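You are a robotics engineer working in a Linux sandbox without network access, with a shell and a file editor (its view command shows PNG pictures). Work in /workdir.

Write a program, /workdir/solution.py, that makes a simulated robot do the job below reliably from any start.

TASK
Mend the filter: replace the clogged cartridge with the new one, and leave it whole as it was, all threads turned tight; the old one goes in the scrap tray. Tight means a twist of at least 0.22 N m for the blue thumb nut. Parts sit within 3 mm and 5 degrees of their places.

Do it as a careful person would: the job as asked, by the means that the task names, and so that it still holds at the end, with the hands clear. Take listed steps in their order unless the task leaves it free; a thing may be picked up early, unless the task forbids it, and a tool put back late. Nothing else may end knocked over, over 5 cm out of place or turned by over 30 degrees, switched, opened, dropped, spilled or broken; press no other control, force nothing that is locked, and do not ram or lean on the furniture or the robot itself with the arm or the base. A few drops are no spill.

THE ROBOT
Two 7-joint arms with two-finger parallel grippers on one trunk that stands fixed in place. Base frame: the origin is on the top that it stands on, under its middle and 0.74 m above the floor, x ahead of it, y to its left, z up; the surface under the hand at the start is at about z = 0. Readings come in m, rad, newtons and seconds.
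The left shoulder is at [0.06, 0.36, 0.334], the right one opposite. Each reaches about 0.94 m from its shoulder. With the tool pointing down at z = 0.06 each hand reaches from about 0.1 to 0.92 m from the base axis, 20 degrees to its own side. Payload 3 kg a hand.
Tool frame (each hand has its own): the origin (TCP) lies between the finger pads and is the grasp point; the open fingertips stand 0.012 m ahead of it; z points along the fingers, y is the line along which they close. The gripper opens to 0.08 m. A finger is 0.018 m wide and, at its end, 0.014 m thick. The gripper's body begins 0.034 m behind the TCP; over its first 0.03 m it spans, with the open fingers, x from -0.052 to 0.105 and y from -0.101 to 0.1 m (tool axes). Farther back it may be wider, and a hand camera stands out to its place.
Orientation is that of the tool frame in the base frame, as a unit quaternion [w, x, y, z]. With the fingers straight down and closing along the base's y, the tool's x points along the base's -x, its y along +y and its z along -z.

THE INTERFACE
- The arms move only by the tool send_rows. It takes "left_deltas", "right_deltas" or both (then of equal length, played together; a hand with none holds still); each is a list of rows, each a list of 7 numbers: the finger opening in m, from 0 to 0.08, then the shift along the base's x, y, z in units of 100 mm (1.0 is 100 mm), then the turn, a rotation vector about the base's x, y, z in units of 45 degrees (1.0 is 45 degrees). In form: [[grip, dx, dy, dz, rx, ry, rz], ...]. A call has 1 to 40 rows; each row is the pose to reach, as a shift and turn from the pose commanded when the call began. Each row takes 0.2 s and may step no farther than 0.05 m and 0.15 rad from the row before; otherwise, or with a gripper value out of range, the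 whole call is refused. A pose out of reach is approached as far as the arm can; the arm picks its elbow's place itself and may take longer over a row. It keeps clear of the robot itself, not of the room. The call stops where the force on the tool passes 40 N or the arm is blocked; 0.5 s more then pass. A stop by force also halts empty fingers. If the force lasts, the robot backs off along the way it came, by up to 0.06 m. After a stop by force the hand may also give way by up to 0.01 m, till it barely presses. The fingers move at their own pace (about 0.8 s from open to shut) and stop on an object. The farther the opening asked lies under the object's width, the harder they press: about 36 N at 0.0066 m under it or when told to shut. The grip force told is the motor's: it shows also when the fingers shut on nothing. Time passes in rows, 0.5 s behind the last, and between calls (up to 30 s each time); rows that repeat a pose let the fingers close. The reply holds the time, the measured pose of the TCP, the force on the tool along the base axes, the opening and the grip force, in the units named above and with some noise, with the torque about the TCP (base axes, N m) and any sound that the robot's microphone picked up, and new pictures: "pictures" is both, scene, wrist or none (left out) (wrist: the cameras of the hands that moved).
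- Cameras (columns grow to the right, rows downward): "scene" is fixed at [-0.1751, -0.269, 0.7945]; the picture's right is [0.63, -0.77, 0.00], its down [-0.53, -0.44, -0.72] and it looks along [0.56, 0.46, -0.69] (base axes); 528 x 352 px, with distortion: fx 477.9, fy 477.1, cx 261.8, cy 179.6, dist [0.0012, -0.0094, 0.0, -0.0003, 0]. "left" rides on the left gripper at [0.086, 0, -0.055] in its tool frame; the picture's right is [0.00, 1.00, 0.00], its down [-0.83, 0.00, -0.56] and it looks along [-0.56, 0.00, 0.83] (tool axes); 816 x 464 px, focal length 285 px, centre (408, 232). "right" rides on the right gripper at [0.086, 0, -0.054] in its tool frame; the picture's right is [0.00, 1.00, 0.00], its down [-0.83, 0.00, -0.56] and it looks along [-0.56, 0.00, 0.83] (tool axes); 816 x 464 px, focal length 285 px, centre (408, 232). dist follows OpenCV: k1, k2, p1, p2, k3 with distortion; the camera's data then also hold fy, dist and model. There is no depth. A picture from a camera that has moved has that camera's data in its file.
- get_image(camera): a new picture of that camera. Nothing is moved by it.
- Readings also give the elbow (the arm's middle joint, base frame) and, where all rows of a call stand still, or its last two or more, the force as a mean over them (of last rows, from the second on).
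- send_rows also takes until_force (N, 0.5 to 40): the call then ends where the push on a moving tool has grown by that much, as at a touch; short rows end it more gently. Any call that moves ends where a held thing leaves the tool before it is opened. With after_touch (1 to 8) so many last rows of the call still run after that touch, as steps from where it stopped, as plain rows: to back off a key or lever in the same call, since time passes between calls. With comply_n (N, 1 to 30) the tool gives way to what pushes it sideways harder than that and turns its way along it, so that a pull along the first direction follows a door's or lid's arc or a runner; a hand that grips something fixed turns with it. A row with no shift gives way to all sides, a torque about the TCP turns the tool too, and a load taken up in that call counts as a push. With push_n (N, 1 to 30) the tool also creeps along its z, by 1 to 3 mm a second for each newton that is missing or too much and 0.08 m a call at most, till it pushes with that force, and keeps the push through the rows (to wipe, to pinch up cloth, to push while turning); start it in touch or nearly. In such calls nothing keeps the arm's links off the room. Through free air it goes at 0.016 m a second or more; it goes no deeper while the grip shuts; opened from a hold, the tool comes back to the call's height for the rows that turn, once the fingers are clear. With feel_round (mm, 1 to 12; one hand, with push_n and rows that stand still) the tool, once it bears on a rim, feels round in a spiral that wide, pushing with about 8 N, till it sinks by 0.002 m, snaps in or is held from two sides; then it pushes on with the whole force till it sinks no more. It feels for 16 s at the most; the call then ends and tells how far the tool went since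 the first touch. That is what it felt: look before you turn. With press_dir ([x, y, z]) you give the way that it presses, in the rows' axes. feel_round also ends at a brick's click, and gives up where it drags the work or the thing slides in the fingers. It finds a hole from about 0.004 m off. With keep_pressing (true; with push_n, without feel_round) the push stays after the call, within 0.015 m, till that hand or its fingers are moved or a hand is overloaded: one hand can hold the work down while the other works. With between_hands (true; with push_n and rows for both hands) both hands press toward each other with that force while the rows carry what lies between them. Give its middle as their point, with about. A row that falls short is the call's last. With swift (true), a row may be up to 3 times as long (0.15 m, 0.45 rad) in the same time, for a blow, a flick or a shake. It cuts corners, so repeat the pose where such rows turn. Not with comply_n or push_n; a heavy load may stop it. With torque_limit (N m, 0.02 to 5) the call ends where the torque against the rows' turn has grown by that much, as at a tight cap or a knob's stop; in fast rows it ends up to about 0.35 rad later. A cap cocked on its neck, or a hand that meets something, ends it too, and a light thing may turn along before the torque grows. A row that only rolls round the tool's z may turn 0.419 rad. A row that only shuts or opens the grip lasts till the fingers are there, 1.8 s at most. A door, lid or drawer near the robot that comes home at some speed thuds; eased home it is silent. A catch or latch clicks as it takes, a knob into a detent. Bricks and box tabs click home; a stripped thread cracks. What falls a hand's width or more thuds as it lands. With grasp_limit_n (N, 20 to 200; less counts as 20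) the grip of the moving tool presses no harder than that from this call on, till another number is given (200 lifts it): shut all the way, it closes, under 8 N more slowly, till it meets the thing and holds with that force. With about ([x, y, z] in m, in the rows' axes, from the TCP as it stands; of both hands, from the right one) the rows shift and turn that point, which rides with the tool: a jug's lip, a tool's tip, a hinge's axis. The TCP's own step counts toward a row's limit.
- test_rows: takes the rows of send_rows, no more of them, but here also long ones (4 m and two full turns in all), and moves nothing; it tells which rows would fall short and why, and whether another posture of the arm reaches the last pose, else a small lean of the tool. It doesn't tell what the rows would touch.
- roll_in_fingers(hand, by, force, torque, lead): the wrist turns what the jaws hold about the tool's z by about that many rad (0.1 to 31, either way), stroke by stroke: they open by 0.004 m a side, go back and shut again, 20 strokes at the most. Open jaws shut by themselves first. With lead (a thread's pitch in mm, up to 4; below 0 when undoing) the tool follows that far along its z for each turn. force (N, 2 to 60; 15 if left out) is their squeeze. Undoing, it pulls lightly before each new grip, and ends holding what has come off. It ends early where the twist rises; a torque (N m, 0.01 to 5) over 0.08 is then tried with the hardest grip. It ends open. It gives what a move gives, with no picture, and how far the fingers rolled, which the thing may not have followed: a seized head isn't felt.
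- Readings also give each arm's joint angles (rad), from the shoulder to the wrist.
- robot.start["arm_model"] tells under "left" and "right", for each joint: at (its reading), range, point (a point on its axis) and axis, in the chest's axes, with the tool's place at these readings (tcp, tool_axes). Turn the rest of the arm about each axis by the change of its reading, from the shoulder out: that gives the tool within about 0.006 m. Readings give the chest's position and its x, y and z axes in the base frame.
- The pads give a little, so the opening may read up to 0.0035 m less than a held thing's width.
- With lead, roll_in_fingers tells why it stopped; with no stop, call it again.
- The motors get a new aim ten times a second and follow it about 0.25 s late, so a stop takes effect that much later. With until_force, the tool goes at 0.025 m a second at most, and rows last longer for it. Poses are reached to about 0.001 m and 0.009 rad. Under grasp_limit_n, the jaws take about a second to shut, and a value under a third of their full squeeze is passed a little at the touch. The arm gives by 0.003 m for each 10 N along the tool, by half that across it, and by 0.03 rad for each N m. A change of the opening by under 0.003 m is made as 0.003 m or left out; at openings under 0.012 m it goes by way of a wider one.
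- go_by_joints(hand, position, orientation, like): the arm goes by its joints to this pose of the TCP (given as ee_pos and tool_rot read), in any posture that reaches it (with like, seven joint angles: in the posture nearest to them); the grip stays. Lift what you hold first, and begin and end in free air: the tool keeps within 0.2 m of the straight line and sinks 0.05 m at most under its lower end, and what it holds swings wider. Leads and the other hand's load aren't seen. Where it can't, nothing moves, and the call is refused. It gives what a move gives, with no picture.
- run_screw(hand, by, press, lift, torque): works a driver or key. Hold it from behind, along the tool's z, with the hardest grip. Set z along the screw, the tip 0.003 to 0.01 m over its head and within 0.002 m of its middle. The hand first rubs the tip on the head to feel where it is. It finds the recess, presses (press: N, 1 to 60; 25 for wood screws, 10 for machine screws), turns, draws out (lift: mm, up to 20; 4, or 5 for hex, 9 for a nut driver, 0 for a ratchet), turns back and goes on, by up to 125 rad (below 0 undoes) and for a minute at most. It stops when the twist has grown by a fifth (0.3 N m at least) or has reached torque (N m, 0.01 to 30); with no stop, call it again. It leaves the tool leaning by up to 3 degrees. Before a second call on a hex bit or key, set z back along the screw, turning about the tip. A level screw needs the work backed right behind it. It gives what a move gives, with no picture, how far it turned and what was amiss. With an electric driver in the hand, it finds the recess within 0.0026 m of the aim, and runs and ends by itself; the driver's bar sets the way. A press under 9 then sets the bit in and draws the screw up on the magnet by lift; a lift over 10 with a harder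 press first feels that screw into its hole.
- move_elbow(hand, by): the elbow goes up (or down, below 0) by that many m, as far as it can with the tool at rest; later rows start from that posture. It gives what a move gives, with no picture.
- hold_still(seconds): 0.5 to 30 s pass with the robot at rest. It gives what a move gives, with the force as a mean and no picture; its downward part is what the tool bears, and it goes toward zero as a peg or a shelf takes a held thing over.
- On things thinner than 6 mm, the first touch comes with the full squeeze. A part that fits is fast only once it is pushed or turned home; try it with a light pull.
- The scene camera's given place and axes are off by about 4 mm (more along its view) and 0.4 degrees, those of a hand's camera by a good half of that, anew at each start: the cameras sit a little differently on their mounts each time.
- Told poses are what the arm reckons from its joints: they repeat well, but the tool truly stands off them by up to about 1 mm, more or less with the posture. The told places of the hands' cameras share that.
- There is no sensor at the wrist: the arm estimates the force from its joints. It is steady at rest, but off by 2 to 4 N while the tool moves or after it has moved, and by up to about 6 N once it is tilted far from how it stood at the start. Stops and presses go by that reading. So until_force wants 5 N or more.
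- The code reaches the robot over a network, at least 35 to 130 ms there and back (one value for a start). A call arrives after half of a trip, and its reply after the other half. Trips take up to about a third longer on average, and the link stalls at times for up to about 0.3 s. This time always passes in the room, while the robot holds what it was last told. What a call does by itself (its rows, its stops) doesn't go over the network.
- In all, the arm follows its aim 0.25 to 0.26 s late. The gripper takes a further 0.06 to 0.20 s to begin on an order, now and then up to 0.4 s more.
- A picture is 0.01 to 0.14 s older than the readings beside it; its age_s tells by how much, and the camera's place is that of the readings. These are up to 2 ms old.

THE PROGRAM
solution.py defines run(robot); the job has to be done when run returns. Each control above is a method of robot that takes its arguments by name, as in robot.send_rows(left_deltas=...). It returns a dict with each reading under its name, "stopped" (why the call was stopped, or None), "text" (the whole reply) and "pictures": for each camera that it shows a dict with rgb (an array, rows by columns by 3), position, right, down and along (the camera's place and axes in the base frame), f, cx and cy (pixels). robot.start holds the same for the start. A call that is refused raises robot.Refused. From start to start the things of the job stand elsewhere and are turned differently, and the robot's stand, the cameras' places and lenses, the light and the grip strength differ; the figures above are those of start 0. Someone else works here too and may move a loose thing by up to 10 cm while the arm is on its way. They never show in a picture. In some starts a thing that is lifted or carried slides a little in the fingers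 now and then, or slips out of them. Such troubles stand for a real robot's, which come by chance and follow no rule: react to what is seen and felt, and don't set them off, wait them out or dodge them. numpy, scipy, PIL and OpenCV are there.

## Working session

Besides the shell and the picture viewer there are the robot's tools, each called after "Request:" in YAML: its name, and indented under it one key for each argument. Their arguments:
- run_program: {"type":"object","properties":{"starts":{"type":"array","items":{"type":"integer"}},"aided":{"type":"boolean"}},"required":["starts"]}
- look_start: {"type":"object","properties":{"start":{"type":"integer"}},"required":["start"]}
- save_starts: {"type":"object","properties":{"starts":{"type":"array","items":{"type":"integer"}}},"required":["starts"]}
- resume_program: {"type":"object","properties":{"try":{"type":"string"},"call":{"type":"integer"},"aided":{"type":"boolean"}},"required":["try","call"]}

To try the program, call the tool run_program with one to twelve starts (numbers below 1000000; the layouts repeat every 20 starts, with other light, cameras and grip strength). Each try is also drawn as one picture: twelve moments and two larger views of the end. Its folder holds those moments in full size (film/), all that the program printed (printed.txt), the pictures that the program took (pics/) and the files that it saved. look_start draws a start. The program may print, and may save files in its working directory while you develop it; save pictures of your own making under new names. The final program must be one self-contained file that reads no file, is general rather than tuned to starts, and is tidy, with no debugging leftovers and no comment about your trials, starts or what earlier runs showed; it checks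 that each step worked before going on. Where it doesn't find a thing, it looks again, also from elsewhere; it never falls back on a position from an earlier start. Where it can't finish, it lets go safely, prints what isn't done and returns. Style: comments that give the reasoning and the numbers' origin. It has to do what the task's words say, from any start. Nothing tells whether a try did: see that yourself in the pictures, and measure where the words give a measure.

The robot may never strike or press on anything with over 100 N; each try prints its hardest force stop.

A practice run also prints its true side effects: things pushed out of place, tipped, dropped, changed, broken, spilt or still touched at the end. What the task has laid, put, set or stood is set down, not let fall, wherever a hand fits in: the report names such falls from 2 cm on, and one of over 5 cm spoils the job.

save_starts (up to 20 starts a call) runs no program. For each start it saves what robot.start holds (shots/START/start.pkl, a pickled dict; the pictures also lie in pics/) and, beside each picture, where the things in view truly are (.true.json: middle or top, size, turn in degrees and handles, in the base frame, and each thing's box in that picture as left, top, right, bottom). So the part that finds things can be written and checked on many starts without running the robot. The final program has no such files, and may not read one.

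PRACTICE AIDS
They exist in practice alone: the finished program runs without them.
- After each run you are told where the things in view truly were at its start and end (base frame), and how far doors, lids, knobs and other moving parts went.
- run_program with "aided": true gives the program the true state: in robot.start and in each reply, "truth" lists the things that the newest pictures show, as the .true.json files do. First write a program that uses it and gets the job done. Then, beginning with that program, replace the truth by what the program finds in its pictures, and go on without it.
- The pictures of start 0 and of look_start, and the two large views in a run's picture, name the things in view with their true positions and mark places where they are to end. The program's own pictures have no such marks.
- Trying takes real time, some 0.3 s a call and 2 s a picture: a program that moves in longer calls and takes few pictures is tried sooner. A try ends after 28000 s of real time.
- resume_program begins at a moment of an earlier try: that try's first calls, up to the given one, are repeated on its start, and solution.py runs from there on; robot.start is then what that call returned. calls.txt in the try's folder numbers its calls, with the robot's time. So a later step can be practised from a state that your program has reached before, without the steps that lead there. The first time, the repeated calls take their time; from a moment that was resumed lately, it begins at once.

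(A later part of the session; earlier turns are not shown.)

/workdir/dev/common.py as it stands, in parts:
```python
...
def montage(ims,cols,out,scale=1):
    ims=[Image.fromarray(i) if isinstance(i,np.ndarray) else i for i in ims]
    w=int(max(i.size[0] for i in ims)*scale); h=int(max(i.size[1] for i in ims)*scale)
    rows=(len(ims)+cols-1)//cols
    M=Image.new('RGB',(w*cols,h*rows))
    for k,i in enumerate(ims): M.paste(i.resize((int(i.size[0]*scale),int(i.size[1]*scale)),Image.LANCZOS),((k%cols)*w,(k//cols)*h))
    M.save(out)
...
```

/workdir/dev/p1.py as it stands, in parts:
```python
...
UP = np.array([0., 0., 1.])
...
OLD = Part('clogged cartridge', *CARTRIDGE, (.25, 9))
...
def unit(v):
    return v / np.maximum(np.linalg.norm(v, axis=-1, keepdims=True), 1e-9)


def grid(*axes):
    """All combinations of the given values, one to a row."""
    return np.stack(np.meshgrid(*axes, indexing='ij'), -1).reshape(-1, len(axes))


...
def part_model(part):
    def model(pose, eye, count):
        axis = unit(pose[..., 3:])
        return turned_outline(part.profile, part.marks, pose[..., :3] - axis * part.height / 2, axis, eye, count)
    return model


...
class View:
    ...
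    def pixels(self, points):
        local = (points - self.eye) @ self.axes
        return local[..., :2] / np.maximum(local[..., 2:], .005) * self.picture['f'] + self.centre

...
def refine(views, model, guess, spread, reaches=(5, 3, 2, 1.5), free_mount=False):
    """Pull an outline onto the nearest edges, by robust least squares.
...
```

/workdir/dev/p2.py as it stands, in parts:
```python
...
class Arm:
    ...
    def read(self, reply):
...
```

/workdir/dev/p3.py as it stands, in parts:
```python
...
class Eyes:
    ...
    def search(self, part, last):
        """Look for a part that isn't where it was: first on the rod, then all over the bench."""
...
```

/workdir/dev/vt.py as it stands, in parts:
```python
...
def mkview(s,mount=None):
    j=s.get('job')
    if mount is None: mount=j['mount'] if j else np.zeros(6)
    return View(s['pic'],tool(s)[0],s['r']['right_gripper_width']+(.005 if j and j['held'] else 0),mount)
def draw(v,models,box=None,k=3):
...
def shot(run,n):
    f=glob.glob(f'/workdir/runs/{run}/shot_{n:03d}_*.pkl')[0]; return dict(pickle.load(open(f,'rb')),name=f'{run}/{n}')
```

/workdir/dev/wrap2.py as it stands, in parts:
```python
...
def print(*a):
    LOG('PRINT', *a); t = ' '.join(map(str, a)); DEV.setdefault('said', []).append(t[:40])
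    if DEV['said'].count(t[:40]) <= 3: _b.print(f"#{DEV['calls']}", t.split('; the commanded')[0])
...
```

```bash
cd /workdir && ls runs/035_start73 | head -60; grep -n "confirm\|PRINT" runs/035_start73/log.txt | cut -c1-200 | head -80; cat dev/common.py; cat dev/vt.py | head -40
```

```text
calls.txt
film
film.png
log.txt
pics
printed.txt
shot_001_survey.pkl
shot_002_look_at-calibrate-survey.pkl
shot_003_look_at-calibrate-survey.pkl
shot_004_look_at-calibrate-survey.pkl
shot_005_look_at-calibrate-survey.pkl
shot_006_look_at-calibrate-survey.pkl
shot_007_look_at-lookouts-search.pkl
shot_008_look_at-confirm-search.pkl
shot_009_look_at-confirm-search.pkl
shot_010_look_at-lookouts-search.pkl
shot_011_look_at-confirm-search.pkl
shot_012_look_at-confirm-search.pkl
shot_013_look_at-confirm-search.pkl
shot_014_look_at-confirm-search.pkl
shot_015_look_at-confirm-search.pkl
shot_016_look_at-confirm-search.pkl
shot_017_look_at-lookouts-search.pkl
shot_018_look_at-confirm-search.pkl
shot_019_look_at-confirm-search.pkl
shot_020_look_at-confirm-search.pkl
shot_021_look_at-confirm-search.pkl
shot_022_look_at-confirm-search.pkl
shot_023_look_at-confirm-search.pkl
shot_024_look_at-lookouts-search.pkl
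shot_025_look_at-confirm-search.pkl
shot_026_look_at-confirm-search.pkl
shot_027_look_at-confirm-search.pkl
shot_028_look_at-confirm-search.pkl
shot_029_look_at-lookouts-search.pkl
shot_030_look_at-confirm-search.pkl
shot_031_look_at-confirm-search.pkl
shot_032_look_at-confirm-search.pkl
shot_033_look_at-confirm-search.pkl
shot_034_look_at-confirm-search.pkl
shot_035_look_at-confirm-search.pkl
shot_036_look_at-lookouts-search.pkl
shot_037_look_at-confirm-search.pkl
shot_038_look_at-confirm-search.pkl
shot_039_look_at-confirm-search.pkl
shot_040_look_at-confirm-search.pkl
shot_041_look_at-confirm-search.pkl
shot_042_look_at-confirm-search.pkl
shot_043_look_at-lookouts-search.pkl
shot_044_look_at-confirm-search.pkl
shot_045_look_at-confirm-search.pkl
shot_046_look_at-confirm-search.pkl
shot_047_look_at-confirm-search.pkl
shot_048_look_at-confirm-search.pkl
shot_049_look_at-confirm-search.pkl
shot_050_look_at-lookouts-search.pkl
shot_051_look_at-confirm-search.pkl
shot_052_look_at-confirm-search.pkl
shot_053_look_at-confirm-search.pkl
shot_054_look_at-confirm-search.pkl
29:  #19 t=653/447 r go<travel<look_at<confirm p=[472.2, -257.7, 210.0] F=[-0.8, 1.0, 0.0] Tz=-0.01 w=0.0799 q4=2.62 q7=0.81 q3=-0.0 ey=-0.35
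30:  #20 shot 8 look_at<confirm<search<find_missing
31:  #21 t=657/450 r go<travel<look_at<confirm p=[471.8, -257.4, 209.7] F=[0.3, 2.0, 0.5] Tz=0.15 w=0.0799 q4=2.62 q7=-0.87 q3=-0.2 ey=-0.36
32:  #22 shot 9 look_at<confirm<search<find_missing
33:      fit confirm<search<find_missing q=0.77 x=[471.3, -256.8, 48.1] [0.002, -0.0, 1.0] d=[-0.0, 0.2, 0.3]
34:      fit fit_at_rest<confirm<search q=0.77 x=[471.3, -256.8, 48.1] [0.0, 0.0, 1.0] d=[0.1, -0.0, 0.1]
37:  #25 t=668/460 r go<travel<look_at<confirm p=[404.4, 117.3, 210.0] F=[2.3, 2.3, -1.6] Tz=-0.2 w=0.0799 q4=2.04 q7=0.92 q3=0.4 ey=-0.25
38:  #26 shot 11 look_at<confirm<search<find_missing
39:  #27 t=672/462 r go<travel<look_at<confirm p=[404.3, 117.4, 210.2] F=[1.5, 2.8, -1.1] Tz=0.01 w=0.0799 q4=2.05 q7=-0.72 q3=0.7 ey=-0.26
40:  #28 shot 12 look_at<confirm<search<find_missing
41:      fit confirm<search<find_missing q=0.33 x=[403.7, 110.7, 46.3] [-0.168, 0.961, 0.063] d=[-0.5, -6.7, 2.8]
42:      fit fit_at_rest<confirm<search q=0.16 x=[403.6, 113.0, 29.7] [-0.193, 0.981, -0.001] d=[-0.1, 2.3, 0.2]
43:  #29 t=676/465 r go<travel<look_at<confirm p=[384.5, 197.1, 209.8] F=[1.5, 1.1, -2.2] Tz=0.13 w=0.0799 q4=1.81 q7=0.94 q3=0.4 ey=-0.20
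44:  #30 shot 13 look_at<confirm<search<find_missing
45:  #31 t=680/468 r go<travel<look_at<confirm p=[385.4, 197.4, 210.0] F=[-1.4, 1.3, -2.1] Tz=-0.05 w=0.0799 q4=1.81 q7=-0.67 q3=0.7 ey=-0.22
46:  #32 shot 14 look_at<confirm<search<find_missing
47:      fit confirm<search<find_missing q=0.13 x=[385.2, 200.2, 47.4] [-0.234, -0.728, 0.644] d=[0.9, 2.5, -4.6]
48:      fit fit_at_rest<confirm<search q=0.08 x=[387.9, 202.3, 52.2] [0.0, 0.0, 1.0] d=[2.6, 2.2, 0.2]
49:  #33 t=684/471 r go<travel<look_at<confirm p=[398.2, 115.6, 210.3] F=[1.6, 2.9, -2.1] Tz=0.08 w=0.0799 q4=2.06 q7=0.90 q3=0.4 ey=-0.25
50:  #34 shot 15 look_at<confirm<search<find_missing
51:  #35 t=688/473 r go<travel<look_at<confirm p=[398.2, 115.8, 210.1] F=[1.0, 1.9, -2.2] Tz=-0.02 w=0.0799 q4=2.06 q7=-0.74 q3=0.6 ey=-0.26
52:  #36 shot 16 look_at<confirm<search<find_missing
53:      fit confirm<search<find_missing q=0.38 x=[398.4, 113.0, 57.0] [0.224, -0.942, -0.136] d=[0.4, -3.0, 0.2]
54:      fit fit_at_rest<confirm<search q=0.16 x=[395.8, 113.9, 33.9] [0.255, -0.967, 0.001] d=[-2.5, 0.8, 0.4]
57:  #39 t=698/485 r go<travel<look_at<confirm p=[404.7, 114.4, 209.6] F=[0.3, 1.9, -0.7] Tz=0.12 w=0.0799 q4=2.05 q7=0.94 q3=0.5 ey=-0.25
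58:  #40 shot 18 look_at<confirm<search<find_missing
59:  #41 t=702/488 r go<travel<look_at<confirm p=[404.3, 114.6, 210.1] F=[-1.5, 2.4, -0.8] Tz=0.11 w=0.0799 q4=2.05 q7=-0.66 q3=0.8 ey=-0.27
60:  #42 shot 19 look_at<confirm<search<find_missing
61:      fit confirm<search<find_missing q=0.36 x=[400.5, 112.0, 52.4] [-0.251, 0.934, 0.24] d=[-3.5, -3.1, 8.5]
62:      fit fit_at_rest<confirm<search q=0.14 x=[401.6, 111.4, 33.7] [-0.254, 0.967, -0.005] d=[1.1, -0.7, 0.2]
63:  #43 t=706/491 r go<travel<look_at<confirm p=[246.7, 217.5, 209.5] F=[1.2, 0.3, -1.1] Tz=0.03 w=0.0799 q4=1.97 q7=1.00 q3=0.6 ey=-0.21
64:  #44 shot 20 look_at<confirm<search<find_missing
65:  #45 t=710/493 r go<travel<look_at<confirm p=[247.0, 217.2, 210.0] F=[-0.4, 0.8, -0.6] Tz=0.07 w=0.0799 q4=1.96 q7=-0.58 q3=0.9 ey=-0.22
66:  #46 shot 21 look_at<confirm<search<find_missing
67:      fit confirm<search<find_missing q=0.14 x=[243.6, 227.5, 27.4] [0.997, 0.078, 0.02] d=[-3.1, 9.7, -3.2]
68:      fit fit_at_rest<confirm<search q=0.15 x=[243.4, 227.1, 29.4] [0.997, 0.075, 0.001] d=[-0.1, -0.4, -0.1]
69:  #47 t=711/495 r tuck_elbow<travel<look_at<confirm p=[247.1, 217.3, 209.7] F=[0.0, 1.5, -1.1] Tz=0.0 w=0.0799 q4=1.98 q7=-0.71 q3=0.6 ey=-0.21 right hand out of reach, approached as far as the arm
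70:  #48 t=715/497 r go<travel<look_at<confirm p=[250.8, 159.4, 210.1] F=[-0.8, 2.5, -2.8] Tz=-0.14 w=0.0799 q4=2.19 q7=0.89 q3=0.4 ey=-0.24
71:  #49 shot 22 look_at<confirm<search<find_missing
72:  #50 t=719/500 r go<travel<look_at<confirm p=[250.9, 159.5, 210.0] F=[1.1, 2.5, -1.1] Tz=-0.01 w=0.0799 q4=2.18 q7=-0.79 q3=0.6 ey=-0.24
73:  #51 shot 23 look_at<confirm<search<find_missing
74:      fit confirm<search<find_missing q=0.17 x=[250.8, 155.1, 20.0] [1.001, 0.066, -0.014] d=[0.4, -4.4, -9.6]
75:      fit fit_at_rest<confirm<search q=0.13 x=[251.2, 155.2, 29.4] [0.998, 0.063, -0.002] d=[0.4, 0.1, -0.1]
78:  #54 t=729/509 r go<travel<look_at<confirm p=[485.1, -298.0, 209.9] F=[-0.5, 1.9, -2.6] Tz=0.13 w=0.0799 q4=2.60 q7=0.75 q3=0.3 ey=-0.34
79:  #55 shot 25 look_at<confirm<search<find_missing
80:  #56 t=733/511 r go<travel<look_at<confirm p=[484.6, -297.9, 209.9] F=[-1.2, 1.3, -1.0] Tz=0.02 w=0.0799 q4=2.61 q7=-0.93 q3=0.1 ey=-0.35
81:  #57 shot 26 look_at<confirm<search<find_missing
82:      fit confirm<search<find_missing q=0.25 x=[491.0, -297.6, 25.7] [-0.083, 0.993, 0.069] d=[6.8, 0.3, -3.2]
83:      fit fit_at_rest<confirm<search q=0.25 x=[490.0, -296.5, 29.3] [-0.07, 0.997, 0.005] d=[-1.0, 1.1, -0.2]
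84:  #58 t=738/515 r go<travel<look_at<confirm p=[373.9, -296.7, 210.1] F=[0.7, 2.0, -2.1] Tz=0.15 w=0.0799 q4=2.93 q7=-3.05 q3=-0.2 ey=-0.41
85:  #59 shot 27 look_at<confirm<search<find_missing
86:  #60 t=739/516 r go<travel<look_at<confirm p=[373.9, -296.6, 210.1] F=[0.7, 2.0, -2.1] Tz=0.15 w=0.0799 q4=2.93 q7=-3.05 q3=-0.2 ey=-0.41
87:  #61 shot 28 look_at<confirm<search<find_missing
88:      fit confirm<search<find_missing q=0.06 x=[279.0, -318.1, 28.5] [-0.07, 0.996, 0.061] d=[4.0, -1.8, -1.3]
89:      fit fit_at_rest<confirm<search q=0.07 x=[280.2, -318.6, 29.4] [-0.073, 0.997, 0.003] d=[1.2, -0.5, -0.1]
93:  #65 t=753/529 r go<travel<look_at<confirm p=[402.1, 107.4, 210.3] F=[-0.8, 1.9, -1.6] Tz=0.06 w=0.0799 q4=2.08 q7=0.92 q3=0.5 ey=-0.26
94:  #66 shot 30 look_at<confirm<search<find_missing
95:  #67 t=757/532 r go<travel<look_at<confirm p=[402.7, 107.6, 209.9] F=[1.3, 1.7, -2.2] Tz=0.08 w=0.0799 q4=2.08 q7=-0.69 q3=0.7 ey=-0.27
96:  #68 shot 31 look_at<confirm<search<find_missing
97:      fit confirm<search<find_missing q=0.38 x=[399.4, 109.6, 55.9] [-0.247, 0.956, 0.139] d=[-2.3, 1.9, 3.1]
98:      fit fit_at_rest<confirm<search q=0.12 x=[398.2, 107.8, 29.6] [-0.291, 0.956, -0.0] d=[-1.2, -1.8, 0.1]
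99:  #69 t=761/535 r go<travel<look_at<confirm p=[411.2, 101.4, 210.0] F=[-0.9, 2.6, -1.9] Tz=0.1 w=0.0799 q4=2.08 q7=0.93 q3=0.5 ey=-0.26
100:  #70 shot 32 look_at<confirm<search<find_missing
101:  #71 t=765/538 r go<travel<look_at<confirm p=[410.8, 101.5, 210.1] F=[0.5, 1.4, -0.1] Tz=0.01 w=0.0799 q4=2.08 q7=-0.69 q3=0.8 ey=-0.27
102:  #72 shot 33 look_at<confirm<search<find_missing
103:      fit confirm<search<find_missing q=0.24 x=[412.9, 108.2, 26.4] [-0.14, 0.987, -0.016] d=[2.5, 6.7, -3.7]
104:      fit fit_at_rest<confirm<search q=0.23 x=[412.3, 108.4, 28.7] [-0.133, 0.991, -0.001] d=[-0.6, 0.2, -0.8]
105:  #73 t=768/540 r go<travel<look_at<confirm p=[250.7, 175.2, 209.7] F=[-0.3, 0.1, -0.5] Tz=0.15 w=0.0799 q4=2.13 q7=0.96 q3=0.6 ey=-0.24
106:  #74 shot 34 look_at<confirm<search<find_missing
107:  #75 t=772/543 r go<travel<look_at<confirm p=[250.4, 175.0, 210.0] F=[-0.9, 1.4, -1.8] Tz=0.04 w=0.0799 q4=2.12 q7=-0.65 q3=0.9 ey=-0.25
108:  #76 shot 35 look_at<confirm<search<find_missing
109:      fit confirm<search<find_missing q=0.16 x=[249.7, 174.6, 19.8] [1.0, 0.074, -0.006] d=[-0.1, -0.7, -9.9]
110:      fit fit_at_rest<confirm<search q=0.12 x=[249.9, 174.5, 29.5] [0.998, 0.064, -0.008] d=[0.3, -0.1, 0.0]
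113:  #79 t=780/551 r tuck_elbow<travel<look_at<confirm p=[373.5, -147.2, 319.7] F=[1.3, 1.4, -1.9] Tz=0.04 w=0.0799 q4=2.61 q7=-1.02 q3=0.4 ey=-0.34 right hand out of reach, approached as far as the 
114:  #80 t=783/553 r go<travel<look_at<confirm p=[397.1, 120.9, 209.4] F=[0.3, 1.1, -1.5] Tz=0.01 w=0.0799 q4=2.04 q7=1.03 q3=0.8 ey=-0.27
115:  #81 shot 37 look_at<confirm<search<find_missing
116:  #82 t=787/556 r go<travel<look_at<confirm p=[397.2, 119.7, 209.3] F=[-0.1, 0.8, -0.7] Tz=0.0 w=0.0799 q4=2.04 q7=-0.51 q3=1.1 ey=-0.30
117:  #83 shot 38 look_at<confirm<search<find_missing
118:      fit confirm<search<find_missing q=0.35 x=[398.3, 113.2, 57.0] [0.216, -0.925, -0.154] d=[1.5, -7.0, -2.7]
119:      fit fit_at_rest<confirm<search q=0.21 x=[396.1, 114.1, 34.3] [0.262, -0.963, -0.025] d=[-2.2, 0.9, 0.8]
import json,pickle,numpy as np
def truth(s):
    T={}
    for c in ['scene','left','right']:
        j=json.load(open(f'/workdir/shots/{s}/pics/000_{c}.true.json'))
        for t in j['things']:
            if 'centre' in t: T[t['name']]=t
    return T
def start(s): return pickle.load(open(f'/workdir/shots/{s}/start.pkl','rb'))
import glob,os
from PIL import Image, ImageDraw
def montage(ims,cols,out,scale=1):
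    ims=[Image.fromarray(i) if isinstance(i,np.ndarray) else i for i in ims]
    w=int(max(i.size[0] for i in ims)*scale); h=int(max(i.size[1] for i in ims)*scale)
    rows=(len(ims)+cols-1)//cols
    M=Image.new('RGB',(w*cols,h*rows))
    for k,i in enumerate(ims): M.paste(i.resize((int(i.size[0]*scale),int(i.size[1]*scale)),Image.LANCZOS),((k%cols)*w,(k//cols)*h))
    M.save(out)
def shots(run,pat='*'):
    return [dict(pickle.load(open(f,'rb')),name=os.path.basename(f)) for f in sorted(glob.glob(f'/workdir/runs/{run}*/shot_{pat}.pkl'))]
def label(rgb,t):
    im=Image.fromarray(np.ascontiguousarray(rgb)); ImageDraw.Draw(im).text((3,3),t,fill=(255,255,0)); return im
def ray(pic,u,v):
    return np.array(pic['along'])+np.array(pic['right'])*(u-pic['cx'])/pic['f']+np.array(pic['down'])*(v-pic['cy'])/pic['f']
def onz(pic,u,v,z):
    d=ray(pic,u,v); p=np.array(pic['position']); return p+d*(z-p[2])/d[2]
def proj(pic,P):
    d=np.asarray(P,float)-np.array(pic['position']); w=d@np.array(pic['along'])
    return np.stack([pic['cx']+pic['f']*(d@np.array(pic['right']))/w,pic['cy']+pic['f']*(d@np.array(pic['down']))/w],-1)
import cv2
def ortho(pic,z,x0,x1,y0,y1,res):
    xs=np.arange(x1,x0,-res); ys=np.arange(y1,y0,-res)
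    X,Y=np.meshgrid(xs,ys,indexing='ij'); P=np.stack([X,Y,np.full_like(X,z)],-1)
    uv=proj(pic,P).astype(np.float32); w=(P-pic['position'])@pic['along']; uv[w<=0]=-10
    return cv2.remap(pic['rgb'],uv[...,0]-.5,uv[...,1]-.5,cv2.INTER_LINEAR)
def scatter(x,y,c,title,size=(520,420)):
    im=Image.new('RGB',size,'white'); d=ImageDraw.Draw(im); x,y,c=map(np.asarray,(x,y,c))
    X=lambda v:40+(v-x.min())/np.ptp(x)*(size[0]-55); Y=lambda v:size[1]-25-(v-y.min())/np.ptp(y)*(size[1]-50)
    for v in np.linspace(x.min(),x.max(),7): d.line([X(v),20,X(v),size[1]-25],fill=(225,225,225)); d.text((X(v)-12,size[1]-20),f'{v:.3g}',fill='black')
    for v in np.linspace(y.min(),y.max(),7): d.line([40,Y(v),size[0]-15,Y(v)],fill=(225,225,225)); d.text((2,Y(v)-5),f'{v:.3g}',fill='black')
    m=np.abs(c).max()
    for k in np.argsort(np.abs(c)):
        t=c[k]/m; col=(int(200+55*t) if t>0 else int(200*(1+t)),int(200*(1-abs(t))),int(200-55*t) if t<0 else int(200*(1-t)))
        d.ellipse([X(x[k])-2,Y(y[k])-2,X(x[k])+2,Y(y[k])+2],fill=col)
    d.text((45,4),f'{title} (red +{m:.3g}, blue -)',fill='black'); return im
import sys,time; sys.path.insert(0,'/workdir/dev')
from common import *
exec(open('/workdir/dev/p1.py').read()+open('/workdir/dev/p2.py').read()+open('/workdir/dev/p3.py').read())
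PARTS=dict(nut=NUT,dome=DOME,plate=PLATE,old=OLD,new=NEW)
BYNAME={p.name:p for p in PARTS.values()}; SHORT={p.name:k for k,p in PARTS.items()}
def tool(s):
    r=s['r']; return np.array(r['right_ee_pos']),Rotation.from_quat(np.roll(r['right_tool_rot'],-1)).as_matrix()
def mkview(s,mount=None):
    j=s.get('job')
    if mount is None: mount=j['mount'] if j else np.zeros(6)
    return View(s['pic'],tool(s)[0],s['r']['right_gripper_width']+(.005 if j and j['held'] else 0),mount)
def draw(v,models,box=None,k=3):
    im=cv2.resize(v.picture['rgb'],None,fx=k,fy=k,interpolation=cv2.INTER_CUBIC); allp=[]
    for i,(P,T,W) in enumerate(models):
        uv=v.pixels(P)[W]; allp.append(uv)
        for p in uv:
            ok=v.free[v.cells(p)]
            cv2.circle(im,tuple(int(q) for q in ((p+.5)*k-.5)*16),14,[(0,255,0),(255,0,0),(255,255,0)][i%3] if ok else (255,0,255),-1,cv2.LINE_AA,4)
    if box is None:
        a=np.vstack(allp); lo=np.maximum(a.min(0)-12,0).astype(int); hi=(a.max(0)+12).astype(int); box=(*lo,*hi)
    return im[box[1]*k:box[3]*k,box[0]*k:box[2]*k]
def place(t,off=0): 
    return np.r_[t['centre'][:2],(np.radians(t['yaw']+off)+np.pi/2)%np.pi-np.pi/2]
def allshots(pat,runs='014'):
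    for f in sorted(glob.glob(f'/workdir/runs/{runs}{"" if "start" in runs else "*"}/shot_{pat}.pkl')):
        yield dict(pickle.load(open(f,'rb')),name=f.split('/')[-2]+'/'+os.path.basename(f)[5:8])
def shot(run,n):
    f=glob.glob(f'/workdir/runs/{run}/shot_{n:03d}_*.pkl')[0]; return dict(pickle.load(open(f,'rb')),name=f'{run}/{n}')
```

View /workdir/runs/035_start73/film.png

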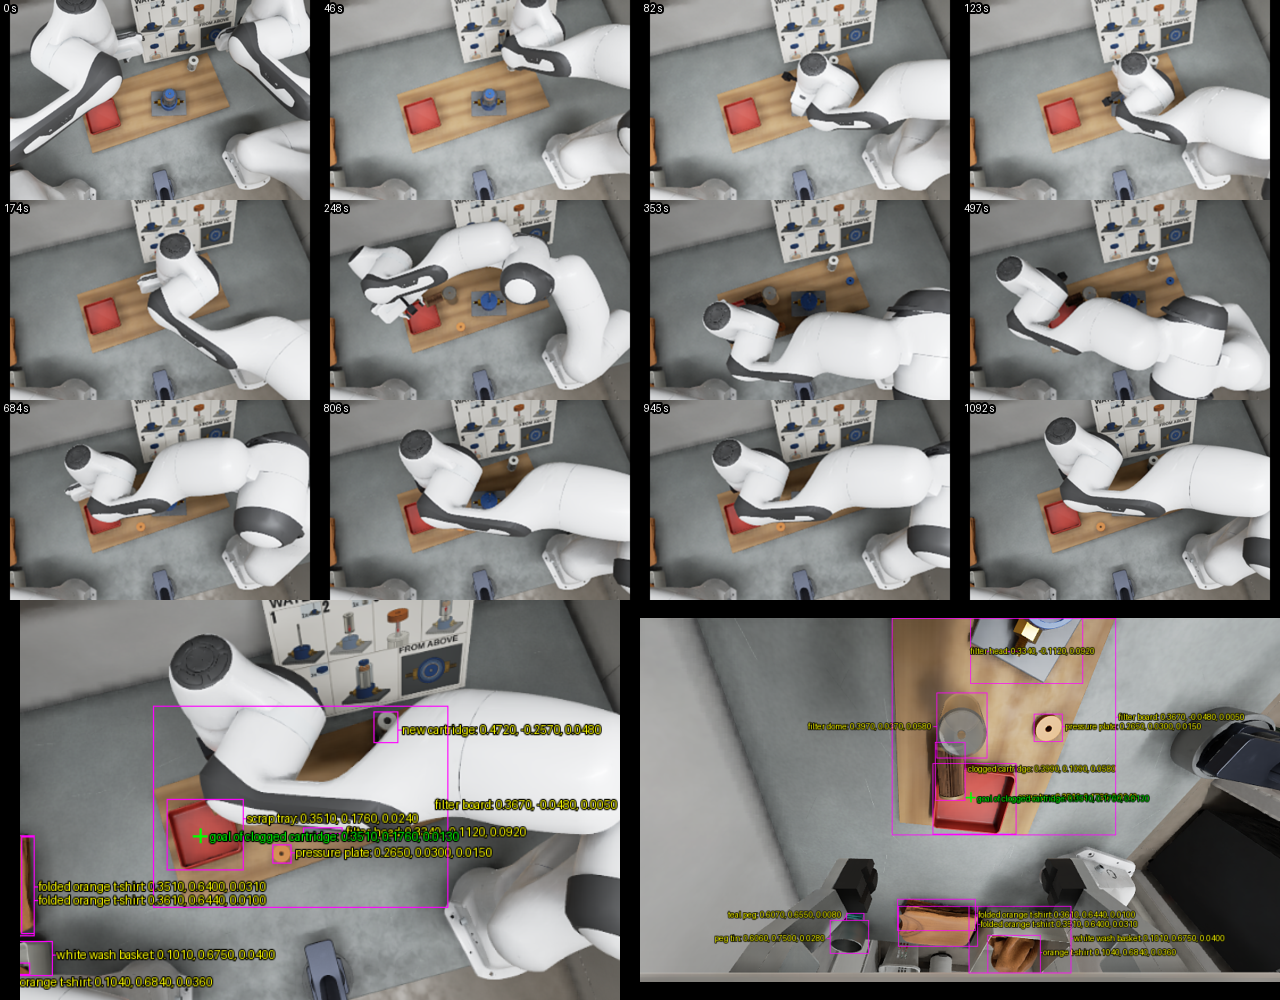

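```bash
cd /workdir && cat > dev/t20.py <<'E'
from vt import *
ims=[]
for a,b,g in ((30,31,[.3994,.1096,.0559,-.247,.956,.139]),):
    ss=[shot('035_start73',n) for n in (a,b)]
    print(ss[0]['truth']['old'])
    vs=[mkview(s) for s in ss]
    for v in vs:
        ims.append(draw(v,[part_model(OLD)(np.array(g),v.eye,48)],k=5))
        ims.append(draw(v,[],box=None if 0 else tuple(np.r_[np.maximum(v.pixels(np.array(g[:3]))-80,0),v.pixels(np.array(g[:3]))+80].astype(int)),k=4))
montage(ims,2,'dev/o.png')
E
cd dev && python t20.py; grep "fit confirm" ../runs/035_start73/log.txt | cut -c1-140 | awk '{print $3,$4,$5,$6,$7,$8,$9}' | sort -r | head -30
```

```text
{'name': 'clogged cartridge', 'centre': [0.399, 0.109, 0.058], 'size': [0.041, 0.041, 0.078], 'yaw': -178.0, 'tilt': 100, 'foot_top_z': [0.023, 0.094]}
q=0.88 x=[264.8, 29.4, 15.3] [0.004, -0.012, 0.999]
q=0.77 x=[471.3, -256.8, 48.1] [0.002, -0.0, 1.0]
q=0.74 x=[384.5, -314.9, 18.0] [-0.172, 0.115, 0.964]
q=0.71 x=[396.9, 36.7, 54.2] [-0.003, -0.002, -1.0]
q=0.60 x=[383.7, -314.5, 22.1] [0.183, -0.096, -0.966]
q=0.58 x=[396.9, 36.8, 58.3] [0.003, 0.002, 1.0]
q=0.38 x=[399.4, 109.6, 55.9] [-0.247, 0.956, 0.139]
q=0.38 x=[398.4, 113.0, 57.0] [0.224, -0.942, -0.136]
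q=0.36 x=[400.5, 112.0, 52.4] [-0.251, 0.934, 0.24]
q=0.35 x=[398.3, 113.2, 57.0] [0.216, -0.925, -0.154]
q=0.34 x=[401.3, 111.4, 50.9] [-0.162, 0.979, 0.028]
q=0.33 x=[403.7, 110.7, 46.3] [-0.168, 0.961, 0.063]
q=0.27 x=[398.7, 106.9, 40.3] [-0.222, 0.953, 0.202]
q=0.27 x=[371.9, 209.3, 25.9] [0.995, 0.066, 0.017]
q=0.27 x=[339.7, 129.6, 24.7] [-0.993, -0.065, -0.047]
q=0.27 x=[338.2, 132.9, 30.2] [0.996, 0.065, 0.048]
q=0.25 x=[491.0, -297.6, 25.7] [-0.083, 0.993, 0.069]
q=0.25 x=[372.1, 207.2, 56.6] [0.993, 0.022, 0.084]
q=0.24 x=[412.9, 108.2, 26.4] [-0.14, 0.987, -0.016]
q=0.24 x=[388.9, 187.9, 40.7] [-0.07, 0.997, 0.027]
q=0.23 x=[493.2, -316.5, 26.2] [0.065, -0.996, 0.046]
q=0.21 x=[491.3, -316.3, 29.7] [-0.069, 0.995, -0.027]
q=0.18 x=[338.9, 120.1, 54.8] [0.99, 0.044, 0.1]
q=0.17 x=[250.8, 155.1, 20.0] [1.001, 0.066, -0.014]
q=0.16 x=[397.6, 108.7, 31.8] [0.255, -0.962, 0.091]
q=0.16 x=[249.7, 174.6, 19.8] [1.0, 0.074, -0.006]
q=0.15 x=[448.8, 223.5, 26.1] [-0.993, -0.041, 0.078]
q=0.14 x=[422.0, 79.8, 41.6] [-0.019, 0.08, 0.994]
q=0.14 x=[397.6, 103.3, 25.6] [-0.199, 0.969, 0.122]
q=0.14 x=[396.8, 166.8, 55.8] [0.066, -0.818, 0.56]Traceback (most recent call last):
  File "/workdir/dev/t20.py", line 10, in <module>
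    montage(ims,2,'dev/o.png')
    ~~~~~~~^^^^^^^^^^^^^^^^^^^
  File "/workdir/dev/common.py", line 18, in montage
    M.save(out)
    ~~~~~~^^^^^
    fp = builtins.open(filename, "w+b")
FileNotFoundError: [Errno 2] No such file or directory: 'dev/o.png'
```

View /workdir/dev/o.png

```text
The path /workdir/dev/o.png does not exist. Please provide a valid path.
```

```bash
cd /workdir/dev && sed -i "s#'dev/o.png'#'/workdir/dev/o.png'#" t20.py && python t20.py
```

```text
{'name': 'clogged cartridge', 'centre': [0.399, 0.109, 0.058], 'size': [0.041, 0.041, 0.078], 'yaw': -178.0, 'tilt': 100, 'foot_top_z': [0.023, 0.094]}
```

View /workdir/dev/o.png

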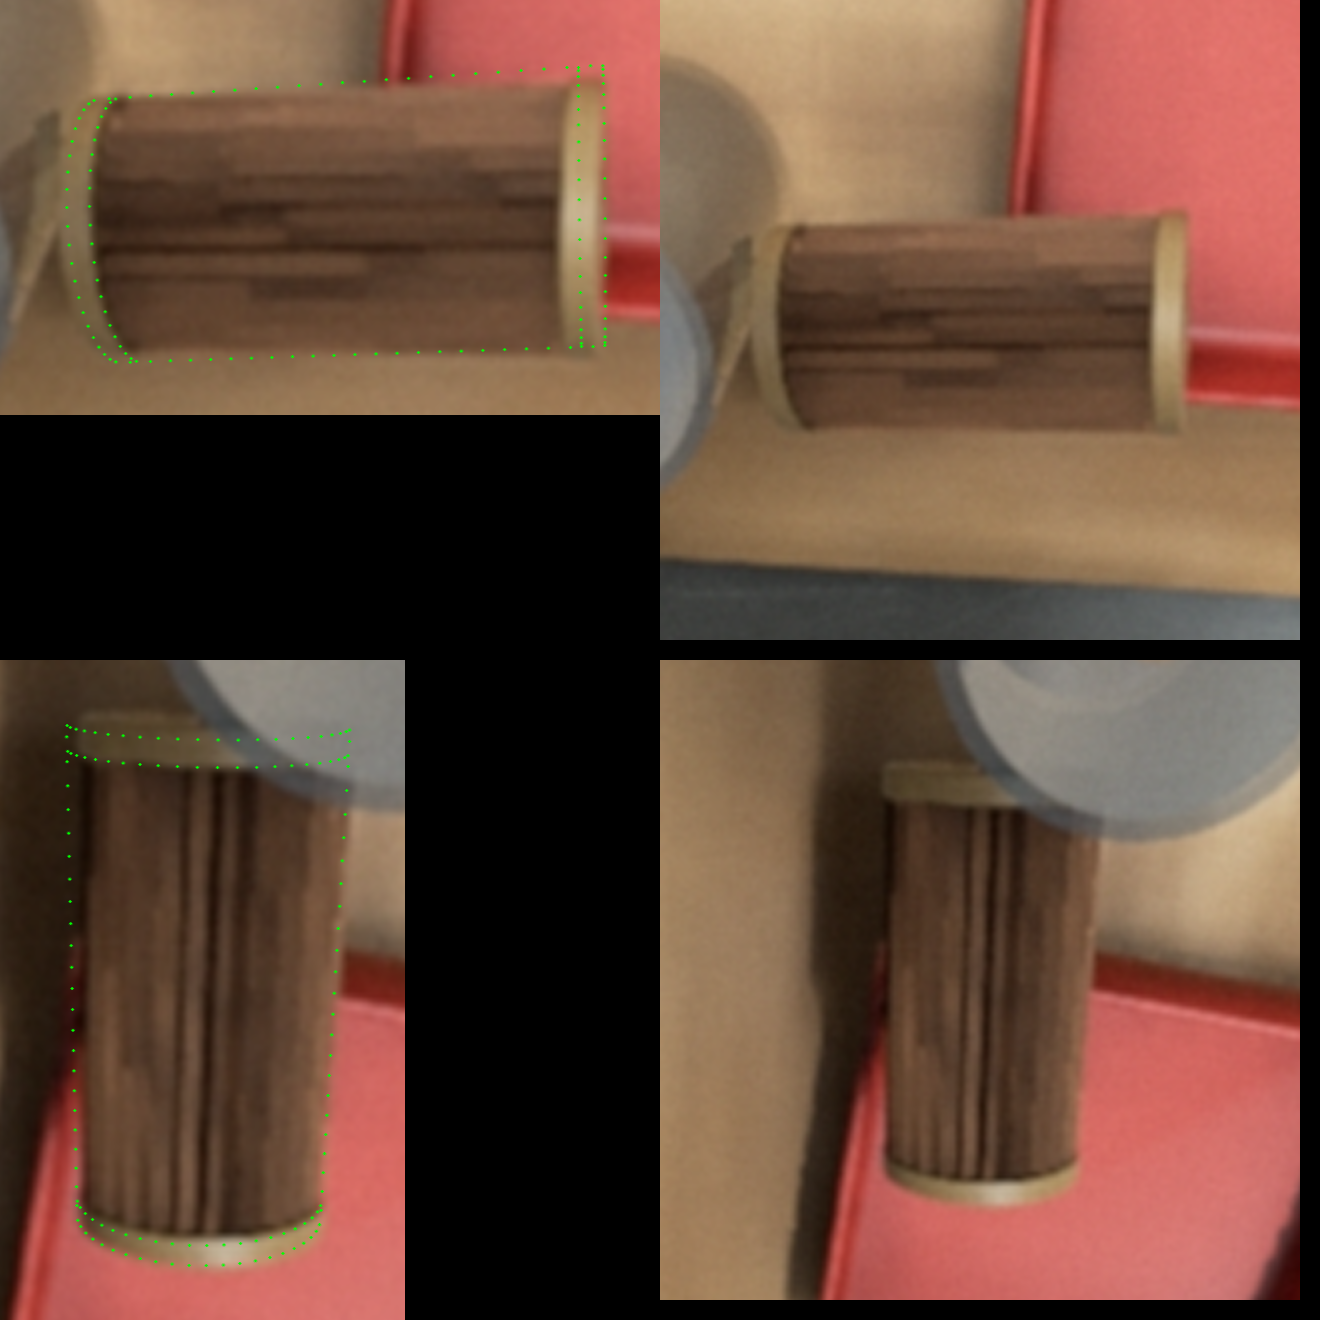

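```bash
cd /workdir/dev && cat > t21.py <<'E'
from vt import *
import re
log=open('/workdir/runs/035_start73/log.txt').read().split('\n')
cases=[]
for i,l in enumerate(log):
    m=re.match(r'\s+fit confirm<.*q=(\S+) x=(\[.*?\]) (\[.*?\]) d=(\[.*?\])',l)
    if m:
        sh=[int(re.search(r'shot (\d+)',x).group(1)) for x in log[:i] if ' shot ' in x][-2:]
        x=np.r_[np.array(eval(m.group(2)))/1000,eval(m.group(3))]
        cases.append((sh,float(m.group(1)),x))
for sh,q,x in cases:
    if q>.5: continue
    vs=[mkview(shot('035_start73',n)) for n in sh]
    t=time.time()
    x[3:]=unit(x[3:])
    gs=[x+np.r_[s*x[3:]+dz*UP,t*UP] for s,dz,t in grid([-.0035,0,.0035],[0],[-.25,0,.25])]
    fits=[refine(vs,part_model(OLD),g,(.005,.005,.004,.1,.1,.1),(9,7,5,3,2,1.5)) for g in gs]
    b=max(fits,key=lambda f:f[1])
    print(sh,q,(x[:3]*1000).round(0),'->',round(b[1],2),(b[0][:3]*1000).round(1),unit(b[0][3:]).round(2),np.round([f[1] for f in fits],2),round(time.time()-t,1))
E
python t21.py
```

```text
[11, 12] 0.33 [404. 111.  46.] -> 0.37 [401.3 111.9  50.8] [-0.22  0.96  0.16] [0.26 0.35 0.37 0.35 0.35 0.32 0.35 0.36 0.37] 0.4
[13, 14] 0.13 [385. 200.  47.] -> 0.17 [383.9 205.2  49.5] [-0.3  -0.58  0.76] [0.15 0.15 0.17 0.15 0.14 0.14 0.15 0.14 0.13] 0.4
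[15, 16] 0.38 [398. 113.  57.] -> 0.4 [399.2 109.7  56.5] [ 0.23 -0.96 -0.14] [0.39 0.38 0.38 0.38 0.37 0.38 0.38 0.4  0.33] 0.3
[18, 19] 0.36 [400. 112.  52.] -> 0.38 [399.1 109.4  56. ] [-0.24  0.96  0.13] [0.38 0.36 0.34 0.36 0.38 0.36 0.37 0.36 0.36] 0.4
[20, 21] 0.14 [244. 228.  27.] -> 0.17 [247.8 229.4  22. ] [0.98 0.03 0.18] [0.14 0.13 0.13 0.14 0.14 0.17 0.16 0.15 0.16] 0.3
[22, 23] 0.17 [251. 155.  20.] -> 0.2 [253.9 154.3  15.5] [0.99 0.07 0.15] [0.17 0.19 0.18 0.12 0.19 0.2  0.12 0.17 0.19] 0.3
[25, 26] 0.25 [ 491. -298.   26.] -> 0.21 [ 491.2 -300.6   26.9] [-0.22  0.84  0.49] [0.17 0.18 0.21 0.16 0.18 0.16 0.16 0.15 0.17] 0.3
[27, 28] 0.06 [ 279. -318.   28.] -> 0.26 [ 288.3 -318.3   23.1] [-0.03  1.    0.05] [0.23 0.26 0.08 0.23 0.26 0.08 0.24 0.2  0.08] 0.3
[30, 31] 0.38 [399. 110.  56.] -> 0.38 [399.3 109.8  56.2] [-0.24  0.96  0.16] [0.38 0.38 0.38 0.27 0.38 0.37 0.36 0.38 0.37] 0.3
[32, 33] 0.24 [413. 108.  26.] -> 0.29 [415.4 111.2  19.9] [-0.17  0.99  0.03] [0.23 0.23 0.29 0.21 0.24 0.27 0.24 0.29 0.26] 0.3
[34, 35] 0.16 [250. 175.  20.] -> 0.19 [252.7 176.5  15.1] [0.98 0.07 0.16] [0.16 0.18 0.19 0.1  0.18 0.19 0.12 0.13 0.19] 0.3
[37, 38] 0.35 [398. 113.  57.] -> 0.39 [399.9 109.6  55.1] [ 0.25 -0.94 -0.25] [0.37 0.38 0.36 0.39 0.38 0.36 0.39 0.39 0.37] 0.4
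[39, 40] 0.05 [321. 112.  60.] -> 0.08 [321.3 116.   66.7] [0.02 0.94 0.33] [0.07 0.06 0.05 0.07 0.06 0.05 0.08 0.07 0.06] 0.4
[41, 42] 0.18 [339. 120.  55.] -> 0.23 [342.8 120.3  55.4] [0.98 0.02 0.18] [0.2  0.19 0.2  0.18 0.21 0.19 0.19 0.23 0.21] 0.4
[44, 45] 0.34 [401. 111.  51.] -> 0.4 [399.9 109.3  55. ] [-0.25  0.94  0.24] [0.33 0.39 0.4  0.33 0.37 0.39 0.34 0.37 0.38] 0.4
[46, 47] 0.27 [340. 130.  25.] -> 0.27 [342.3 130.   23.1] [-1.   -0.06 -0.05] [0.22 0.27 0.27 0.23 0.24 0.27 0.27 0.25 0.22] 0.4
[48, 49] 0.27 [338. 133.  30.] -> 0.3 [334.4 132.7  30. ] [1.   0.06 0.06] [0.29 0.3  0.29 0.26 0.24 0.29 0.27 0.27 0.23] 0.4
[51, 52] 0.08 [396. -73.  70.] -> 0.09 [395.8 -73.3  71.5] [-0.23 -0.72  0.65] [0.07 0.08 0.05 0.07 0.09 0.08 0.07 0.08 0.08] 0.4
[53, 54] 0.13 [261. -50.  53.] -> 0.13 [261.2 -49.5  54.4] [ 0.16 -0.83  0.54] [0.13 0.13 0.12 0.13 0.13 0.13 0.13 0.13 0.13] 0.4
[55, 56] 0.21 [ 491. -316.   30.] -> 0.22 [ 492.3 -309.9   25. ] [-0.14  0.96  0.22] [0.18 0.18 0.21 0.2  0.2  0.19 0.17 0.21 0.22] 0.4
[58, 59] 0.27 [372. 209.  26.] -> 0.29 [375.8 213.2  18.3] [1.   0.08 0.04] [0.21 0.25 0.24 0.18 0.25 0.22 0.13 0.29 0.22] 0.4
[60, 61] 0.25 [372. 207.  57.] -> 0.25 [372.2 207.3  56.3] [1.   0.02 0.09] [0.25 0.25 0.24 0.24 0.25 0.24 0.15 0.24 0.24] 0.4
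[62, 63] 0.24 [389. 188.  41.] -> 0.24 [388.8 187.9  41.2] [-0.07  1.    0.04] [0.22 0.24 0.24 0.22 0.24 0.22 0.21 0.23 0.22] 0.4
[65, 66] 0.14 [397. 167.  56.] -> 0.19 [396.  176.2  42.3] [ 0.07 -0.91  0.4 ] [0.15 0.19 0.13 0.15 0.14 0.14 0.17 0.16 0.13] 0.4
[67, 68] 0.11 [391. 148.  53.] -> 0.15 [391.1 148.6  52. ] [ 0.04 -0.68  0.73] [0.14 0.14 0.14 0.11 0.14 0.15 0.1  0.11 0.15] 0.4
[69, 70] 0.1 [393. 138.  50.] -> 0.11 [393.7 131.8  56.3] [ 0.11 -0.92  0.37] [0.09 0.11 0.1  0.1  0.11 0.1  0.11 0.11 0.11] 0.4
[72, 73] 0.16 [398. 109.  32.] -> 0.26 [397.4 112.6  42.3] [ 0.22 -0.95 -0.21] [0.26 0.23 0.15 0.21 0.17 0.15 0.21 0.18 0.18] 0.4
[74, 75] 0.14 [422.  80.  42.] -> 0.18 [419.7  80.3  49.4] [-0.07  0.08  0.99] [0.15 0.15 0.15 0.15 0.15 0.15 0.18 0.14 0.14] 0.4
[76, 77] 0.15 [449. 224.  26.] -> 0.19 [439.6 233.7  28.2] [-0.89 -0.27  0.36] [0.14 0.15 0.16 0.13 0.15 0.13 0.08 0.18 0.19] 0.4
[79, 80] 0.06 [ 292. -168.   68.] -> 0.09 [ 290.5 -170.    76.3] [ 0.25 -0.6   0.76] [0.07 0.09 0.08 0.07 0.07 0.09 0.06 0.09 0.09] 0.4
[81, 82] 0.06 [ 285. -143.   59.] -> 0.08 [ 284.8 -145.    65.3] [ 0.22 -0.89  0.39] [0.06 0.07 0.08 0.07 0.08 0.07 0.06 0.06 0.08] 0.3
[83, 84] 0.23 [ 493. -316.   26.] -> 0.24 [ 495.2 -318.2   19.9] [ 0.06 -1.    0.03] [0.19 0.21 0.18 0.21 0.24 0.21 0.21 0.19 0.17] 0.4
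[86, 87] 0.27 [399. 107.  40.] -> 0.3 [397.7 111.7  45.1] [-0.2   0.94  0.29] [0.22 0.27 0.15 0.24 0.28 0.23 0.25 0.3  0.23] 0.4
[88, 89] 0.14 [398. 103.  26.] -> 0.21 [398.8 104.2  23. ] [-0.1   0.99 -0.14] [0.21 0.19 0.16 0.21 0.21 0.16 0.21 0.21 0.2 ] 0.4
[90, 91] 0.06 [402. 223.  52.] -> 0.08 [402.2 220.6  45. ] [-0.03  0.23  0.97] [0.08 0.07 0.07 0.07 0.07 0.06 0.06 0.07 0.07] 0.4
[93, 94] 0.06 [370.  53.  29.] -> 0.08 [362.4  57.1  31.3] [ 0.77 -0.64 -0.02] [0.06 0.08 0.07 0.07 0.07 0.07 0.07 0.07 0.05] 0.4
```

```bash
cd /workdir/dev && cat > t21.py <<'E'
from vt import *
ims=[]
for n in (15,16,30,31):
    s=shot('035_start73',n); v=mkview(s)
    best=[]
    for yaw in (-.35,-.25,-.15,0):
      for tz in (-.3,-.17,0,.17,.3):
       for dy in (-.003,0,.003):
        g=np.r_[.399,.109+dy,.058,unit(np.array([np.sin(yaw),np.cos(yaw),tz]))]
        best.append(refine([v],part_model(OLD),g,(.002,.002,.002,.1,.1,.1),(5,3,2,1.5)))
    best.sort(key=lambda f:-f[1])
    for b in best[:2]: print(n,round(b[1],2),(b[0][:3]*1000).round(1),unit(b[0][3:]).round(2))
    ims.append(draw(v,[part_model(OLD)(best[0][0],v.eye,48)],k=5))
print(s['job']['mount'])
montage(ims,2,'/workdir/dev/o.png')
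E
python t21.py; grep "calibrate" ../runs/035_start73/log.txt | grep fit | cut -c1-200; grep "calibrate" ../runs/021_start73/log.txt | grep fit | cut -c1-200
```

```text
15 0.52 [400.2 109.2  54.9] [-0.25  0.94  0.23]
15 0.52 [400.  109.3  55.1] [-0.25  0.94  0.24]
16 0.41 [398.2 109.6  55.9] [-0.25  0.96  0.15]
16 0.41 [398.3 109.2  56.6] [-0.25  0.96  0.13]
30 0.47 [400.2 108.9  53.9] [-0.18  0.98  0.09]
30 0.47 [400.2 108.8  53.9] [-0.18  0.98  0.09]
31 0.43 [398.1 109.9  55.7] [-0.24  0.96  0.15]
31 0.43 [398.1 109.8  55.7] [-0.24  0.96  0.15]
[ 9.70051212e-04  3.16636090e-04 -4.32132134e-03 -3.16958705e-03
  5.83190746e-05 -7.16128721e-04]
      fit calibrate<survey q=0.74 x=[333.5, -111.6, -225.4] [0.001, 0.0, -0.004, -0.003, 0.0, -0.001] d=[1.8, -3.2, -18.5]
      fit <genexpr><calibrate<survey q=0.78 x=[333.5, -111.6, -225.4] [] d=[0.0, 0.0, 0.0]
      fit <genexpr><calibrate<survey q=0.75 x=[333.5, -111.6, -225.4] [] d=[-0.0, -0.0, 0.0]
      fit <genexpr><calibrate<survey q=0.68 x=[333.5, -111.6, -225.4] [] d=[-0.0, 0.0, -0.0]
      fit <genexpr><calibrate<survey q=0.73 x=[333.5, -111.6, -225.4] [] d=[0.0, -0.0, -0.0]
      fit <genexpr><calibrate<survey q=0.75 x=[333.5, -111.6, -225.4] [] d=[0.0, 0.0, 0.0]
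      fit calibrate<survey q=0.56 x=[333.7, -111.5, -227.0] [0.002, 0.0, -0.004, -0.006, 0.001, 0.0] d=[1.3, -2.1, -4.3]
      fit <genexpr><calibrate<survey q=0.58 x=[333.7, -111.5, -227.0] [] d=[-0.0, -0.0, 0.0]
      fit <genexpr><calibrate<survey q=0.57 x=[333.7, -111.5, -227.0] [] d=[-0.0, 0.0, 0.0]
      fit <genexpr><calibrate<survey q=0.53 x=[333.7, -111.5, -227.0] [] d=[0.0, -0.0, -0.0]
      fit <genexpr><calibrate<survey q=0.54 x=[333.7, -111.5, -227.0] [] d=[-0.0, -0.0, -0.0]
      fit <genexpr><calibrate<survey q=0.57 x=[333.7, -111.5, -227.0] [] d=[0.0, 0.0, 0.0]
```

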